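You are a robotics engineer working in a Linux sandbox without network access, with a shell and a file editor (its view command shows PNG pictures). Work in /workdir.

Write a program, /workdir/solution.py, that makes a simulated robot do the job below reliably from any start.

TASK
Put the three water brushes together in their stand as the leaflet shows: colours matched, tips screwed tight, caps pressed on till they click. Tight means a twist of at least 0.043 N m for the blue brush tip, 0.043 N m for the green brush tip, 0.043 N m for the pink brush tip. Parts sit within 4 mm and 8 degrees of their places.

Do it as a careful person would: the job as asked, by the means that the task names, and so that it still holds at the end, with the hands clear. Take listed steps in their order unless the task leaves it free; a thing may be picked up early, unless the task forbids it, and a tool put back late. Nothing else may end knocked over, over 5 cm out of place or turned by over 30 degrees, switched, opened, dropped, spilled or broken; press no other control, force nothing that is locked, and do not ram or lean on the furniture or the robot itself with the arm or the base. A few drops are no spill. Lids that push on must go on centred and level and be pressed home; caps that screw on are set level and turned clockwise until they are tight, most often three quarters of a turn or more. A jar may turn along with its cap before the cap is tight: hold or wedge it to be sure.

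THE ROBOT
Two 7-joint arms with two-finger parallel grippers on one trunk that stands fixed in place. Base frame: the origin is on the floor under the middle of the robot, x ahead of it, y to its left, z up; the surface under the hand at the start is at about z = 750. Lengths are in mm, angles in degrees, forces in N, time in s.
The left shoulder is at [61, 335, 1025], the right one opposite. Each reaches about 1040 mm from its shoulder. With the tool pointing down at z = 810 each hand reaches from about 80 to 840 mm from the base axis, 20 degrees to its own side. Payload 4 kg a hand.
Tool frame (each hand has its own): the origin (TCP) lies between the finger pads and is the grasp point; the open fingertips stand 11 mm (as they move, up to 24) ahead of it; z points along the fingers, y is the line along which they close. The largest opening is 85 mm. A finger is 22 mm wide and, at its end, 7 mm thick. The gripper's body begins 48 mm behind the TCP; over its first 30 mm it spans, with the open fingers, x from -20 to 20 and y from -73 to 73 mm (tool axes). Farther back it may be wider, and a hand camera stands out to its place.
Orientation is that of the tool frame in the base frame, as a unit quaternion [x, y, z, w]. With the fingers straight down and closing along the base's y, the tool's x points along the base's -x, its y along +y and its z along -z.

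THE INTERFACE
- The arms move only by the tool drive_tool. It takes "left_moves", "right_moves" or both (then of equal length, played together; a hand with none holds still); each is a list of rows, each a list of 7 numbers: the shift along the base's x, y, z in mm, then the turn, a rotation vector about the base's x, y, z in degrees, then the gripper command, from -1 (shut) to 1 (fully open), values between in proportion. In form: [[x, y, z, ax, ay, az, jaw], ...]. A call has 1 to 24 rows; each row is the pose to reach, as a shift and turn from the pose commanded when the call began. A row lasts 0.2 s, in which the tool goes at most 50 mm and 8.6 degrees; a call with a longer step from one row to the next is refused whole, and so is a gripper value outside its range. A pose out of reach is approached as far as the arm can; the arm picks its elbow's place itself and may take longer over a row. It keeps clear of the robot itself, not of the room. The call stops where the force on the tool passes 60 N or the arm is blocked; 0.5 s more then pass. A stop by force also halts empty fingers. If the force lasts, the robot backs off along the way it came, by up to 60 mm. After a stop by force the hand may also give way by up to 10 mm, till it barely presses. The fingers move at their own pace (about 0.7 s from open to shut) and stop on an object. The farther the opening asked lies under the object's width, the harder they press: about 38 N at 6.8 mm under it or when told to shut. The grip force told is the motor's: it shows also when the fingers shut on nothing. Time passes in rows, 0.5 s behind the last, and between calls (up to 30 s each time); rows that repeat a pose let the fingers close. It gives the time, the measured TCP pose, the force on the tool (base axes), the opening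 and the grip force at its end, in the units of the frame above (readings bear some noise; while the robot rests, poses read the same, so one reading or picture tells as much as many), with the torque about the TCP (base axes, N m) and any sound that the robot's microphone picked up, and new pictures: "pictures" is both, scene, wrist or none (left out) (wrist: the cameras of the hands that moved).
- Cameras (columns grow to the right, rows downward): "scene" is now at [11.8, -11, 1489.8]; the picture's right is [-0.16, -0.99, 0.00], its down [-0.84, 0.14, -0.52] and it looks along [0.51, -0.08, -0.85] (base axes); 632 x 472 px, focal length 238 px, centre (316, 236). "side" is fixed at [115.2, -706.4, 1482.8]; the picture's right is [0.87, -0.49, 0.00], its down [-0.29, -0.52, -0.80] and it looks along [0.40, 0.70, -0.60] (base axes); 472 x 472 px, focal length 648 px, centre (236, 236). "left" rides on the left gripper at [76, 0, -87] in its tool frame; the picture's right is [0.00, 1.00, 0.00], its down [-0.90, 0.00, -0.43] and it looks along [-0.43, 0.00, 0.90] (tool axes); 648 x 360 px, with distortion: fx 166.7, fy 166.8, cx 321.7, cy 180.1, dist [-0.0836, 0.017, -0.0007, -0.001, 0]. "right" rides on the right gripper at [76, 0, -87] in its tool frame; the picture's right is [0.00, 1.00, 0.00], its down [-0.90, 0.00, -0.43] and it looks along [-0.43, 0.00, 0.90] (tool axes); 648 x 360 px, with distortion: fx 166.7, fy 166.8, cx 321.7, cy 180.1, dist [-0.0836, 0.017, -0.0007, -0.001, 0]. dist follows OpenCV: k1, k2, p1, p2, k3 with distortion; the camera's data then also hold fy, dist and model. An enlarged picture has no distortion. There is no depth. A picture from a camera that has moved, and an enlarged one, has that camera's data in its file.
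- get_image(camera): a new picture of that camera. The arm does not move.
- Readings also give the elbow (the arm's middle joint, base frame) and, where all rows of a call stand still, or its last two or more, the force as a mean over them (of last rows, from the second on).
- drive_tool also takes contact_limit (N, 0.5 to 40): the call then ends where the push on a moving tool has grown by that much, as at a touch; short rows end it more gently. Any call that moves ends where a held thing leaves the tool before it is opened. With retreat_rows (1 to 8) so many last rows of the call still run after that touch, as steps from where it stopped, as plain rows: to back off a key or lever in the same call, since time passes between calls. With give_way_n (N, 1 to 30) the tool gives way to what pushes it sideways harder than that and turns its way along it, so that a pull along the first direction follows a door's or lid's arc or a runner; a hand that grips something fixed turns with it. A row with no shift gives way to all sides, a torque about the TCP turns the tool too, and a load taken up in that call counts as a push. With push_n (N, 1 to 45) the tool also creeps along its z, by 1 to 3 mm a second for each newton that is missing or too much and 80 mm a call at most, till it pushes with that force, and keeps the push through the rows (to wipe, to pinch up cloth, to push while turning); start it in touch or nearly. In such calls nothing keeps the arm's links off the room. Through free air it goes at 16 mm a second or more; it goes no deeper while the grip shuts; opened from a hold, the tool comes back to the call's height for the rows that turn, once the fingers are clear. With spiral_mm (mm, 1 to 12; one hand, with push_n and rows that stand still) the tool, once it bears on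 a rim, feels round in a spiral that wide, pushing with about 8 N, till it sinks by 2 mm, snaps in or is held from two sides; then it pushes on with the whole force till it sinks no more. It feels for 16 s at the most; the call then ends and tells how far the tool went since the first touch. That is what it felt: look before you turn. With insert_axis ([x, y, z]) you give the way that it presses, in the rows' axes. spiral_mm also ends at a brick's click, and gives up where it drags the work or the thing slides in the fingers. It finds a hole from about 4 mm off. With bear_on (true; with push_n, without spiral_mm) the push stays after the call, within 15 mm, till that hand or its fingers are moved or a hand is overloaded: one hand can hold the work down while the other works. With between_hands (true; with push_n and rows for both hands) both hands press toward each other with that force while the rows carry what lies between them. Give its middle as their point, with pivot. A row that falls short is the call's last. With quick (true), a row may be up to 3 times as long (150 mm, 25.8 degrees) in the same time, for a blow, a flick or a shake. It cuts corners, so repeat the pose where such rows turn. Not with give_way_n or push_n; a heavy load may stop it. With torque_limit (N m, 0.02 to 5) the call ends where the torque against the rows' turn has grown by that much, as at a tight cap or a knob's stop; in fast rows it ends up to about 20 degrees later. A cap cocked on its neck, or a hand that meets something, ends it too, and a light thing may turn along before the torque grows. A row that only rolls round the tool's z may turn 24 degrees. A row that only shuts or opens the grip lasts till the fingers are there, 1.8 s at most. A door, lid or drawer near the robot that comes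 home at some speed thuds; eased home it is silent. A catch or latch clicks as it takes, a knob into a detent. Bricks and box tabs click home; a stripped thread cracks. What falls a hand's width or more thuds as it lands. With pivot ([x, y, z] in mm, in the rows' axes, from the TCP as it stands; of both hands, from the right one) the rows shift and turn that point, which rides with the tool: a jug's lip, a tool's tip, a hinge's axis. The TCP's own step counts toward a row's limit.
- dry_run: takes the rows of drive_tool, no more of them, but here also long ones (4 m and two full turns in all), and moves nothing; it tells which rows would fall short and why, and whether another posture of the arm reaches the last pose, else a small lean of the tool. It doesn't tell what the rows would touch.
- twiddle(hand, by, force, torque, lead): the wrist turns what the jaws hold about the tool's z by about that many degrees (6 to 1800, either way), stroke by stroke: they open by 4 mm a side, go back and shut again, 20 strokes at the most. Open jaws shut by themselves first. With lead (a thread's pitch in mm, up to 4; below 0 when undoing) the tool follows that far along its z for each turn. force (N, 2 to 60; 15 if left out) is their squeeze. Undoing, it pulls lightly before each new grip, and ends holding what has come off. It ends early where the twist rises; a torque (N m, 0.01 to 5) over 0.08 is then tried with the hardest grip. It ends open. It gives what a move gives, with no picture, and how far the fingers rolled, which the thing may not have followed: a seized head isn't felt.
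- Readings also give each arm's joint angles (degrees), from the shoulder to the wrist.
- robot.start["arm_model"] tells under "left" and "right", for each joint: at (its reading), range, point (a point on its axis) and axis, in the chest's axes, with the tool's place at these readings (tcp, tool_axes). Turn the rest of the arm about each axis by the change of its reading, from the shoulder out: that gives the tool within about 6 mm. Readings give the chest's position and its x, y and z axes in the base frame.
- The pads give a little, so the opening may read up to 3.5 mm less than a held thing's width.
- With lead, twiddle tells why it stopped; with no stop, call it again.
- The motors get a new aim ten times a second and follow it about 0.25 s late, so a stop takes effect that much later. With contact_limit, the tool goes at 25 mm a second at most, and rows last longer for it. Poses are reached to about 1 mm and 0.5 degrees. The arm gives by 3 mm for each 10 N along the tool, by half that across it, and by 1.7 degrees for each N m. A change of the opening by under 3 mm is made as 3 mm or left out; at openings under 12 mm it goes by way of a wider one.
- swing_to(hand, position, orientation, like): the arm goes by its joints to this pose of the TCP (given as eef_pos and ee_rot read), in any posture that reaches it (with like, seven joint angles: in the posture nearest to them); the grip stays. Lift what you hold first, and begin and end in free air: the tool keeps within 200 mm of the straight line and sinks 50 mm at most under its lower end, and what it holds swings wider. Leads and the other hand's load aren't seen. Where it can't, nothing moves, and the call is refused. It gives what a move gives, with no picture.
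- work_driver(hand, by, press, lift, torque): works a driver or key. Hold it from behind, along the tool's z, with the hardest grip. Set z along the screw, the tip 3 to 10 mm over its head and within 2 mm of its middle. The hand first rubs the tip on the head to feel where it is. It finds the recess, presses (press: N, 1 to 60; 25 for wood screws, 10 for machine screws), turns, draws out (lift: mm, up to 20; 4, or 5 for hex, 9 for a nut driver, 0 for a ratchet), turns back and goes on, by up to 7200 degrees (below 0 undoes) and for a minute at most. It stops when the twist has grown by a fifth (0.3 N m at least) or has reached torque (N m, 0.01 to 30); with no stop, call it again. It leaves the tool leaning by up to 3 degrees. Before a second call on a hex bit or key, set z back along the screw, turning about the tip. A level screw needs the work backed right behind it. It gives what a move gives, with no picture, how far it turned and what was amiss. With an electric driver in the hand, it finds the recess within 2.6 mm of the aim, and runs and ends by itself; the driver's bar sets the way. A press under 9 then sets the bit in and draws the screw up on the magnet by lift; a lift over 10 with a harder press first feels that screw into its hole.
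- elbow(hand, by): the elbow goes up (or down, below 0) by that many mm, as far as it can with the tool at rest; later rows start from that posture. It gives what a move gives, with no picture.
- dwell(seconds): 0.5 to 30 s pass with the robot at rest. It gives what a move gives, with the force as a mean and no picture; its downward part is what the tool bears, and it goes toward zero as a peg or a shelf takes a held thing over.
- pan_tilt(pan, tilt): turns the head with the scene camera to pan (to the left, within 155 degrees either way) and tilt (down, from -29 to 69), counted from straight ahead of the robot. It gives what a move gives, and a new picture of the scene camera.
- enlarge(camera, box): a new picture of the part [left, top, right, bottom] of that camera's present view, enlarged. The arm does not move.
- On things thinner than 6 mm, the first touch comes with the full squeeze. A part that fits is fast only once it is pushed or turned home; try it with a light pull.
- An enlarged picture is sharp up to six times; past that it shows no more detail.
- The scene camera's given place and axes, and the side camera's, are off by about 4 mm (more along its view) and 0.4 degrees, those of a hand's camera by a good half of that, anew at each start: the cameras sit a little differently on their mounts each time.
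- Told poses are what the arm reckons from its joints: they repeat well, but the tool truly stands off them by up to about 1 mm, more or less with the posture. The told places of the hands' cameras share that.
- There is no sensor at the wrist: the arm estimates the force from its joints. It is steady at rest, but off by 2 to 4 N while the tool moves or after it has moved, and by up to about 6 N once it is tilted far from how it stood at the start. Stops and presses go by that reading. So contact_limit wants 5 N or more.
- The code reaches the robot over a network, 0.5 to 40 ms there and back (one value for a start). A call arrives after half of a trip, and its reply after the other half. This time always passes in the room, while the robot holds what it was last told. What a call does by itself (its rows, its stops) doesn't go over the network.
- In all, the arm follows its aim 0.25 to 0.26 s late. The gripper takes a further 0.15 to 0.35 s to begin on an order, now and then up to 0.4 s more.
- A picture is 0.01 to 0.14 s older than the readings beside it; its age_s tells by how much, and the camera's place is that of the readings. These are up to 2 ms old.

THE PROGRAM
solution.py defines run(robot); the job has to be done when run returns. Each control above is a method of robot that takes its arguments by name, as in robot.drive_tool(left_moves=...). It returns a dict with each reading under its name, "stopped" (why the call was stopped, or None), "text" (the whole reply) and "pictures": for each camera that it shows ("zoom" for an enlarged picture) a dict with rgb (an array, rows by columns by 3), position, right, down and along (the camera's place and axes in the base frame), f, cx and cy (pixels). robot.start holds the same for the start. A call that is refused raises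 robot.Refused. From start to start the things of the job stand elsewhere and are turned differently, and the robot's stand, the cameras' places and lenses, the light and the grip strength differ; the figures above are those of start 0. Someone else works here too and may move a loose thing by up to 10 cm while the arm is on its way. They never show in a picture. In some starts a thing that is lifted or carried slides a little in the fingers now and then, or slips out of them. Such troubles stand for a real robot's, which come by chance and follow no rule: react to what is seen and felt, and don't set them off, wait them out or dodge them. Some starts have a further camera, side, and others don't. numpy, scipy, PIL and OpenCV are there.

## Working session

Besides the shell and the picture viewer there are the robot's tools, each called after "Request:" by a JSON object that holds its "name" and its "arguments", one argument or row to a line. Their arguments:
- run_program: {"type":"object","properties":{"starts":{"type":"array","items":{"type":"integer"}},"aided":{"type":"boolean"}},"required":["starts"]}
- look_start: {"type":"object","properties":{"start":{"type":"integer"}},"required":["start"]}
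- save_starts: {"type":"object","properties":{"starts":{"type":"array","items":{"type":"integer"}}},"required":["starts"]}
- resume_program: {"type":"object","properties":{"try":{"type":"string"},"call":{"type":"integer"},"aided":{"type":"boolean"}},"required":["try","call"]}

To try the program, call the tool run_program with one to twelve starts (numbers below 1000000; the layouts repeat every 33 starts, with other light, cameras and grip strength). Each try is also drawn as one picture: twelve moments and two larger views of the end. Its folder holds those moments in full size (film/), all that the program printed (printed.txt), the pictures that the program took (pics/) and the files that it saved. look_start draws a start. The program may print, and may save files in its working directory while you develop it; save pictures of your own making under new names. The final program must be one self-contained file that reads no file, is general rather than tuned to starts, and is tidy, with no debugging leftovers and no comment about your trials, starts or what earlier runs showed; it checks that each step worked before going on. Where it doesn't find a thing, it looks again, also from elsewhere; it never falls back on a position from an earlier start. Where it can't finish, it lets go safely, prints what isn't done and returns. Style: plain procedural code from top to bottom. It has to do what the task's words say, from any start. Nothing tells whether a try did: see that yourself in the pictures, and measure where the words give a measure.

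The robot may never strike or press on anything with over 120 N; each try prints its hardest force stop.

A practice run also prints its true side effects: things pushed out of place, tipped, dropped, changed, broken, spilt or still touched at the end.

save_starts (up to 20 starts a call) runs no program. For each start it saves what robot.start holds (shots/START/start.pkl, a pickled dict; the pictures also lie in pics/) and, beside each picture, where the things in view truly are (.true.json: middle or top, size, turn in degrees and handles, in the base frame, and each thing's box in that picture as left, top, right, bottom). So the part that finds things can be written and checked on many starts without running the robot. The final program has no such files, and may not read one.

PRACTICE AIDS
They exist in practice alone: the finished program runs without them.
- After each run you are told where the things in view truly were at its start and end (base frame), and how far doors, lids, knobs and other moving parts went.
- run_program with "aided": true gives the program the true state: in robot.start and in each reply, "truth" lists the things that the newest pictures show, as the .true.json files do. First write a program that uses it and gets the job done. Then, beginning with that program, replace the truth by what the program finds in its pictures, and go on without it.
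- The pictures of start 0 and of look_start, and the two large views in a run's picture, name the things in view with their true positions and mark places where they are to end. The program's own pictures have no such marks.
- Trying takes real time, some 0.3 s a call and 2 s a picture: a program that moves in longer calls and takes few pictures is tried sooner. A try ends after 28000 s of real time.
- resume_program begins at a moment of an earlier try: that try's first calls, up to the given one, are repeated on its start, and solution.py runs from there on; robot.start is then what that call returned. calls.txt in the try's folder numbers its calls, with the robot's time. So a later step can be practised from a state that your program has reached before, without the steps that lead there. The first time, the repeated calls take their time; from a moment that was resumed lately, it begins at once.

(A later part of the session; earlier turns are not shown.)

```bash
cd /workdir && cat dev/src/70_plan.py dev/lib.py dev/t13.py dev/exp9.py
```

```text
# ---------------------------------------------------------------- planning grips and placings
# A grip takes a part across its axis. Its tilt leans the hand toward the part's upper end, so that the
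# hand points as far below the level once the part stands upright. Its bite is how far the pads pass the axis.
# A firm grip is good for setting a part on; a makeshift one only for getting it out of a tight place.

GRIP_SPOTS = {"barrel": (60, 52, 68, 75), "tip": (9, 12, 6), "cap": (32, 24, 40, 48, 16)}
SPARE_SPOTS = {"barrel": (40, 25, 10), "tip": (1, -4), "cap": (56, 5)}
FIRM = {"tilts": (0, 10, 20, 30, 40, 50), "rolls": (0, 8, -8, 15, -15), "flips": (1, -1), "bite": 3.0}
MAKESHIFT = FIRM | {"tilts": (0, 15, -15, 30, -30, 45, -45), "rolls": (0, 10, -10, 17, -17, 23, -23, 28, -28), "bite": -2.5}
HOVER, LETTING_GO = 50.0, 11.0


def working_balls(opening):
    """The hand for work near things: tight at the fingertips, with more to spare farther back."""
    balls = hand_balls(opening, True)
    balls[:, 2] += FINGER_END - finger_end(opening)
    balls[:, 3] += np.clip(-balls[:, 2] / 20, 0, 4)
    return balls


def hand_gap(p, R, balls, solids):
    return clearance(p[:, None] + balls[:, :3] @ R.transpose(0, 2, 1), balls[:, 3], solids)


def grip_pose(part, tilt, roll, flip, spot, bite):
    """Tool poses for arrays of grips, and the side of the part from which the pads come."""
    axis = part["R"][:, 2]
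    faces = np.r_[part["R"].T[:2], -part["R"].T[:2]]
    top = faces[faces[:, 2].argmax()] if part["kind"] == "barrel" else frame(axis, UP + 1e-6 * EX)[:, 0]
    top = turn(axis, roll) @ top
    sin, cos = np.sin(np.radians(tilt)), np.cos(np.radians(tilt))
    R = frame(-cos[:, None] * top - sin[:, None] * axis, flip[:, None] * axis)
    x = np.clip(11 - np.maximum(bite, 1) / (2 * np.abs(sin) + 1e-6), 0, 11)
    pinch = np.c_[flip * np.sign(sin) * x, 0 * x, FINGER_END - (bite - (11 - x) * np.abs(sin)) / cos]
    return part["p"] + spot[:, None] * axis - np.einsum("nij,nj->ni", R, pinch), R, top


def deepest_bites(job, part, ways, balls, least):
    """For arrays of tilt, roll, flip and spot: the deepest bite that leaves the fingertips room, or -inf."""
    balls, solids, found = balls[balls[:, 2] > 0], room_solids(job, part), np.full(ways.shape[1], -np.inf)
    for bite in (8, 7, 6, 5, 4.5, 4, 3.5, 3, 2.5, 2, 1.5, 1, 0.5, 0, -0.5, -1, -1.5, -2, -2.5):
        left = np.flatnonzero(np.isinf(found) & (bite >= least) & ((ways[0] == 0) | (bite > 2)))
        if len(left):
            p, R, _ = grip_pose(part, *ways[:, left], np.full(len(left), bite))
            found[left[hand_gap(p, R, balls, solids) > np.clip(bite - 1.8, 0.4, 1.7)]] = bite
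    return found


def grips(job, part, style):
    """For each way to turn the hand, the best grip that leaves it room; the best first."""
    kind, found, solids = part["kind"], {}, standing_solids(job, part)
    spots = GRIP_SPOTS[kind] + SPARE_SPOTS[kind] * (style["bite"] < 0)
    for play, play_cost in ((6.5, 0), (4, 8), (2, 24)):
        balls = working_balls(WIDTHS[kind] + 2 * play)
        ways = combinations(style["tilts"], (0,) if kind == "barrel" else style["rolls"], style["flips"], spots)
        bite = deepest_bites(job, part, ways, balls, style["bite"])
        (tilt, roll, flip, spot), bite = ways[:, np.isfinite(bite)], bite[np.isfinite(bite)]
        p, R, top = grip_pose(part, tilt, roll, flip, spot, bite)
        gap = np.minimum(hand_gap(p, R, balls, solids), hand_gap(p + 8 * top, R, balls, solids))
        free = (gap > 0.4) & (hand_gap(p, R, balls[balls[:, 2] < 0], floor_solids(job)) > 1)
        cost = (play_cost + 0.5 * np.abs(tilt - 30) + np.abs(roll) + 25 * (flip < 0) + 0.5 * np.abs(spot - spots[0])
                + 6 * np.maximum(5.5 - bite, 0) + 20 * np.maximum(2 - bite, 0) + 7 * np.maximum(4 - gap, 0))
        for i in np.flatnonzero(free):
            key = tilt[i], roll[i], flip[i]
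            if key not in found or cost[i] < found[key]["cost"]:
                found[key] = {"p": p[i], "R": R[i], "near": p[i] + 8 * top[i], "opening": WIDTHS[kind] + 2 * play,
                              "bite": bite[i], "spot": spot[i], "cost": cost[i],
                              "style": style | {"tilts": key[:1], "rolls": key[1:2], "flips": key[2:]}}
    return sorted(found.values(), key=lambda grip: grip["cost"])


def approaches(job, hand, p, R, rise, opening):
    """Postures at p + rise from which the tool can go straight to p: (which pose, posture, cost)."""
    arm = job["arm"][hand]
    p, R = np.reshape(p, (-1, 3)), np.reshape(R, (-1, 3, 3))
    which, q = postures(arm, p + rise, R)
    if not len(q):
        return which, q, np.zeros(0)
    low, reached = follow(arm, q, p[which], R[which])
    reached &= free_room(job, hand, low, np.array([[0, 0, -255, 42.0]]), alone=True) > 8
    reached &= free_room(job, hand, q, hand_balls(opening), alone=True) > 4
    cost = np.maximum(awkwardness(arm, q), awkwardness(arm, low)) + 2 * np.maximum(joint_travel(q, low) - 20, 0)
    return which[reached], q[reached], cost[reached]


def clear_height(job):
    """A height at which a part passes over all that stands in the stand."""
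    return max([upper_end(part)[2] for part in in_stand(job)] + [job["stand"]["p"][2] + 15]) + 15


def seat(job, kind, brush):
    """The pose in which a part rests on its brush, and how far over that it begins to enter."""
    stand, barrel = job["stand"], placed(job, "barrel", brush)
    if kind == "barrel":
        return stand["p"] + stand["R"] @ SOCKETS[brush] - SOCKET_DEPTH * UP, stand["R"], SOCKET_DEPTH
    p = barrel["p"] + SEATS[kind] * barrel["R"][:, 2]
    return p, barrel["R"], (upper_end(placed(job, "tip" if kind == "cap" else "barrel", brush)) - p)[2]


def goal_on(job, kind, brush):
    """All the poses in which a part may be set on its brush."""
    p, R, entry = seat(job, kind, brush)
    R = R @ turn(UP, np.arange(0, 360, 90 if kind == "barrel" else 15))
    return {"p": np.tile(p, (len(R), 1)), "R": R, "cost": np.zeros(len(R)), "entry": entry, "rise": clear_height(job) - p[2]}


def goal_aside(job, part):
    """Poses in which a part may be laid on the board, with room all round it."""
    x, y, direction = combinations(range(40, 260, 20), range(-160, 170, 20), range(0, 360, 30))
    centres = job["board"]["p"] + np.c_[x, y, 0 * x + WIDTHS[part["kind"]] / 2] @ job["board"]["R"].T
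    axes = heading(direction)
    line = centres[:, None] + np.linspace(-0.5, 0.5, 5)[:, None] * length(part) * axes[:, None]
    tall = [solid for one in in_stand(job) for solid in part_solids(one)] + [leaflet_solid(job)]
    cost = (3 * np.maximum(50 - clearance(line, 0, standing_solids(job, part)), 0) + 0.05 * norm(centres - part["p"])
            + np.maximum(110 - norm(((centres - job["stand"]["p"]) @ job["stand"]["R"] * [1, 0.5, 0])), 0)
            + np.maximum(80 - clearance(line, 0, tall), 0) + 0.1 * angle_between(axes, -centres * [1, 1, 0]))
    best = np.concatenate([np.flatnonzero(direction == one)[np.argsort(cost[direction == one])[:2]] for one in set(direction)])
    return {"p": (centres - axes * length(part) / 2)[best], "R": frame(axes[best], UP), "cost": cost[best], "entry": None, "rise": 50.0}


def tool_at(goal, part, grip_p, grip_R):
    """Tool poses that bring a held part to a goal's poses; one that is laid down keeps the pads level with each other."""
    R = goal["R"]
    if goal["entry"] is None:
        grip_R = frame(grip_R[:, 2], -UP)
    elif part["kind"] != "barrel":
        grip_R = frame(grip_R[:, 2], EY)
    R = R @ grip_R.T
    return goal["p"] - R @ grip_p, R


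def head_view_cost(job, part, p, R, grip_p, grip_R):
    """Cost of tool poses in which the head's camera can't add to what the hand's camera sees of a held part."""
    eye, balls = job["cameras"]["scene"]["p"], hand_balls(WIDTHS[part["kind"]], True)
    line = grip_p + np.linspace(0, length(part), 8)[:, None] * grip_R[:, 2]
    cost = []
    for at, axes in zip(p, R):
        local = (eye - at) @ axes
        seen = 1 - behind_balls(local, line + 4 * unit(local - line), balls).mean()
        cost.append(40 * (1 - min(2 * seen, 1) * min(angle_between(local - grip_p, HAND_CAMERA - grip_p) / 45, 1)))
    return np.array(cost)


def placings(job, hand, part, grip_p, grip_R, goal):
    """Postures over a goal from which the hand can lower a part to it: (postures, their costs)."""
    p, R = tool_at(goal, part, grip_p, grip_R)
    width, solids = WIDTHS[part["kind"]], standing_solids(job, part)
    balls = np.r_[working_balls(width), working_balls(width + LETTING_GO)]
    gap = hand_gap(p, R, balls, solids)
    free = (gap > 0.8) & (hand_gap(p, R, balls[balls[:, 2] < -20], floor_solids(job)) > 1)
    p, R, cost = p[free], R[free], goal["cost"][free] + 5 * np.maximum(4 - gap[free], 0)
    if goal["entry"] is not None and len(p):
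        cost = cost + head_view_cost(job, part, p + (goal["entry"] + 6) * UP, R, grip_p, grip_R)
    which, q, effort = approaches(job, hand, p, R, goal["rise"] * UP, width)
    return q, cost[which] + effort


def plan_pick(job, part, goal, style=FIRM, enough=0.0):
    """The best hand, grip and posture to take a part and bring it to a goal, or None."""
    best, known = {"total": np.inf}, {}
    for grip in grips(job, part, style):
        if grip["cost"] > best["total"] - 70 or best["total"] < enough:
            break
        grip_p, grip_R = (part["p"] - grip["p"]) @ grip["R"], grip["R"].T @ part["R"]
        for hand in HANDS:
            _, q, cost = approaches(job, hand, grip["p"], grip["R"], grip["near"] - grip["p"] + HOVER * UP, grip["opening"])
            if not len(q):
                continue
            key = hand, grip["style"]["tilts"], grip["style"]["flips"], grip["spot"]
            if key not in known:
                known[key] = placings(job, hand, part, grip_p, grip_R, goal)
            ends, end_cost = known[key]
            if len(ends):
                total = (grip["cost"] + cost + 0.15 * joint_travel(q, joints(job, hand))
                         + (end_cost + 0.4 * joint_travel(q[:, None], ends)).min(1))
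                if total.min() < best["total"]:
                    best = grip | {"hand": hand, "q": q[total.argmin()], "total": total.min()}
    return best if "hand" in best else None


def finished_job(job, kind):
    """The job as it will be while parts of this kind are set on: all earlier ones are in their places."""
    later = job | {"parts": [part for part in job["parts"] if KINDS.index(part["kind"]) >= KINDS.index(kind) or part["brush"]]}
    for earlier in KINDS[:KINDS.index(kind)]:
        for brush in COLOURS:
            if placed(later, earlier, brush) is None:
                p, R, _ = seat(later, earlier, brush)
                later["parts"].append(thing(earlier, p, R, brush, "done", brush))
    return later
# dev helpers: exec'd on top of the concatenated sources
import glob,pickle,json,time,sys,os
src=''.join(open(f).read() for f in sorted(glob.glob('/workdir/dev/src/*.py')))
exec(compile(src,'/workdir/dev/all.py','exec')); open('/workdir/dev/all.py','w').write(src)
np.set_printoptions(precision=2,suppress=True,linewidth=200)
def offline_job(s):
    st=pickle.load(open(f'/workdir/shots/{s}/start.pkl','rb'))
    job=dict(robot=None,now={},held={},table_z=750.,board=None,stand=None,parts=[],cameras={},heard='',parked={})
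    note(job,st); job['arm']={h:learn_arm(st,h) for h in HANDS}
    for c in ('scene','left','right'): learn_camera(job,c,st['pictures'][c])
    return job
def loadshot(fn):
    d=json.load(open(fn[:-4]+'.json')); d['rgb']=cv2.imread(fn)[...,::-1].copy(); return d
def pic(job,cam,shot,balls=False):
    p=as_picture(job,cam,shot)
    if not balls: p['balls']=np.zeros((0,4))
    return p
def draw(picture,found=None,k=1,things=(),job=None):
    im=cv2.resize(np.clip(picture['rgb'],0,255).astype('u1'),None,fx=k,fy=k,interpolation=cv2.INTER_CUBIC)
    for s in found or []:
        if s['picture'] is picture:
            for px,w in zip(s['pixels'],s['weights']):
                q=(px+.5)*k-.5
                cv2.circle(im,(int(q[0]*16),int(q[1]*16)),12,(255,int(255*min(1,w*1.3)),0),-1,cv2.LINE_AA,4)
    for t in things:
        for so in shape(t['kind'],t['colour']):
            P,n=outline(picture,t,so,known_things(job) if job else [t])
            for px in project(picture,P)[0]:
                q=(px+.5)*k-.5; cv2.circle(im,(int(q[0]*16),int(q[1]*16)),12,(0,255,255),-1,cv2.LINE_AA,4)
    return im
def mont(ims,n,out='/workdir/dev/o.png',sc=1):
    h=max(i.shape[0] for i in ims);w=max(i.shape[1] for i in ims);R=(len(ims)+n-1)//n
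    M=np.zeros((R*h,n*w,3),np.uint8)
    for k,i in enumerate(ims): M[k//n*h:k//n*h+i.shape[0],k%n*w:k%n*w+i.shape[1]]=i
    if sc!=1: M=cv2.resize(M,None,fx=sc,fy=sc,interpolation=cv2.INTER_AREA)
    cv2.imwrite(out,M[...,::-1])
def text(im,t,y=14): cv2.putText(im,str(t),(3,y),0,.5,(255,255,0),1); return im
def loadjob(s,pat='runs/*_start%d/job.pkl'):
    job,views,T,truth=pickle.load(open(sorted(glob.glob(pat%s))[-1],'rb'))
    views=[(k,p|{'rgb':p['rgb'].astype('f4')}) for k,p in views]
    job['robot']=None
    return job,views,truth
def true_of(part,truth):
    c=[t for t in truth if part['kind'] in t['name'] and (part['colour'] or '') in t['name']]
    return min(c,key=lambda t:norm(middle(part)-t['centre'])) if c else None
exec(open('/workdir/dev/lib.py').read())
fits=pickle.load(open('/tmp/fits.pkl','rb'))
def goodjob(s):
    job,views,truth=loadjob(s)
    for s2,k,g,c,n in fits:
        if s2==s: job['parts'][k]=g
    for p in job['parts']: p['brush']=None
    b=[t for t in truth if 'board' in t['name']][0]
    job['board']=thing('board',np.array(b['centre'])-260*heading(b['yaw']+90),turn(UP,b['yaw']+90)); job['table_z']=750.; job['stand']['p'][2]=798
    for h in HANDS: job['now'][h+'_joint angles']=job['parked'][h]
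    return job
def say(pl,part): return 'NONE' if pl is None else '%s t%d r%d f%d s%d b%.1f o%d %d'%(pl['hand'][0],pl['style']['tilts'][0],pl['style']['rolls'][0],pl['style']['flips'][0],pl['spot'],pl['bite'],pl['opening']-WIDTHS[part['kind']],pl['total'])
if sys.argv[0].endswith('t13.py'):
  for s in map(int,sys.argv[1:]):
    job=goodjob(s); out=[]; t0=time.time()
    for part in job['parts']:
        later=finished_job(job,part['kind'])
        pl=plan_pick(later,part,goal_on(later,part['kind'],part['colour'] or 'green'))
        if pl is None or pl['total']>140:
            out.append('%s%s:'%(part['kind'][0],(part['colour'] or ' ')[0])+say(pl,part))
        if pl is None: out[-1]+=' -> '+say(plan_pick(job,part,goal_aside(job,part),MAKESHIFT),part)
    print(s,' | '.join(out),'%.0fs'%(time.time()-t0),flush=True)

import pickle,time
np.set_printoptions(precision=1, suppress=True, linewidth=200)
def slim(p): return p|{'rgb':np.clip(p['rgb'],0,255).astype('f2')}
def run(robot):
    t0=time.process_time(); job=begin(robot); first_survey(job)
    T={t['name']:t for t in robot.start['truth']}
    T.update({t['name']:t for t in job['now'].get('truth',[])})
    st=T['water brush stand']
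    print('cpu %.0f t %.0f'%(time.process_time()-t0,job['now']['time_s']),'missing',missing(job),'board z %.1f'%job['board']['p'][2],'stand',job['stand']['p']-st['centre']-18*UP,[c['error'] for c in job['cameras'].values()])
    views=[]
    for k,part in enumerate(job['parts']):
        if part['kind']=='barrel' and part['colour']!='green': continue
        try:
            hand=bring_camera(job,middle(part),150,part)
            views.append((k,slim(look(job,hand,middle(part),60 if part['kind']=='barrel' else 45))))
            if k%2: continue
            p,R=job['aim'][hand]; Q=turn(R[:,1],-25); Q=Q if (Q@R)[2,0]<0 else Q
            hand=bring_camera(job,middle(part)+R[:,1]*[70,70,0],150,part)
            views.append((k,slim(look(job,hand,middle(part),60 if part['kind']=='barrel' else 45))))
        except Setback as e: print(e)
    truth=robot.get_image(camera='scene')['truth']
    pickle.dump(({k:v for k,v in job.items() if k!='robot'},views,T,truth),open('job.pkl','wb'))
    print('cpu %.0f t %.0f'%(time.process_time()-t0,job['now']['time_s']))
```

View /workdir/start0/pics/000_side.png

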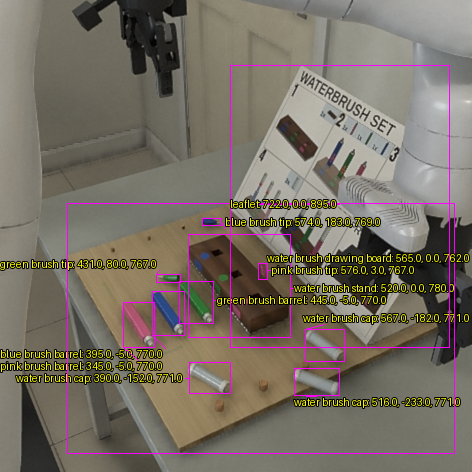

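```bash
cd /workdir && ls runs | tail -5 && ls runs/019*_start11 2>/dev/null; ls runs/018*_start0; python3 - <<'E'
import pickle
job,views,T,truth=pickle.load(open(sorted(__import__('glob').glob('runs/*_start0/job.pkl'))[-1],'rb'))
for t in T.values(): print({k:v for k,v in t.items() if k!='box'})
E
cat dev/exp7.py | head -70
```

```text
019_start5
019_start6
019_start7
019_start8
019_start9
calls.txt
film
film.png
job.pkl
pics
printed.txt
solution.py
{'name': 'water brush stand', 'centre': [520.0, 0.0, 780.0], 'size': [210.0, 72.0, 36.0], 'yaw': -90.0, 'tilt': 0, 'foot_top_z': [762.0, 798.0]}
{'name': 'blue brush barrel', 'centre': [395.0, -5.0, 770.0], 'size': [16.0, 16.0, 99.0], 'yaw': 89.0, 'tilt': 90, 'foot_top_z': [762.0, 778.0]}
{'name': 'green brush barrel', 'centre': [445.0, -5.0, 770.0], 'size': [16.0, 16.0, 99.0], 'yaw': 89.0, 'tilt': 90, 'foot_top_z': [762.0, 778.0]}
{'name': 'pink brush barrel', 'centre': [345.0, -5.0, 770.0], 'size': [16.0, 16.0, 99.0], 'yaw': 89.0, 'tilt': 90, 'foot_top_z': [762.0, 778.0]}
{'name': 'blue brush tip', 'centre': [574.0, 183.0, 769.0], 'size': [13.0, 13.0, 39.0], 'yaw': 48.0, 'tilt': 91, 'foot_top_z': [760.0, 777.0]}
{'name': 'water brush cap', 'centre': [390.0, -152.0, 771.0], 'size': [19.0, 18.0, 61.0], 'yaw': 24.0, 'tilt': 90, 'foot_top_z': [762.0, 780.0]}
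{'name': 'green brush tip', 'centre': [431.0, 80.0, 767.0], 'size': [13.0, 13.0, 43.0], 'yaw': -176.0, 'tilt': 102, 'foot_top_z': [755.0, 780.0]}
{'name': 'pink brush tip', 'centre': [576.0, 3.0, 767.0], 'size': [13.0, 13.0, 46.0], 'yaw': -56.0, 'tilt': 101, 'foot_top_z': [755.0, 780.0]}
{'name': 'water brush drawing board', 'centre': [565.0, 0.0, 762.0], 'size': [460.0, 520.0, 24.0], 'yaw': -90.0, 'tilt': 0, 'foot_top_z': [750.0, 774.0]}
{'name': 'leaflet', 'centre': [722.0, 0.0, 895.0], 'size': [420.0, 193.0, 265.0], 'yaw': -90.0, 'tilt': 0, 'foot_top_z': [762.0, 1028.0]}
def run_old7(robot):
    job=mkjob(robot); seated(job); h='right'; job['jaw'][h]=-1
    for k in range(9):
        r=shift_tool(job,h,-1.5*UP,step=1,rest=2); print(r[h+'_eef_pos'],r[h+'_force'],r['stopped'],[(k,r[k]) for k in r if 'sound' in k or 'heard' in k],r['text'].split('\n')[-1][:100])
    look2(job,robot)
    shift_tool(job,h,30*UP)
    look2(job,robot)
```

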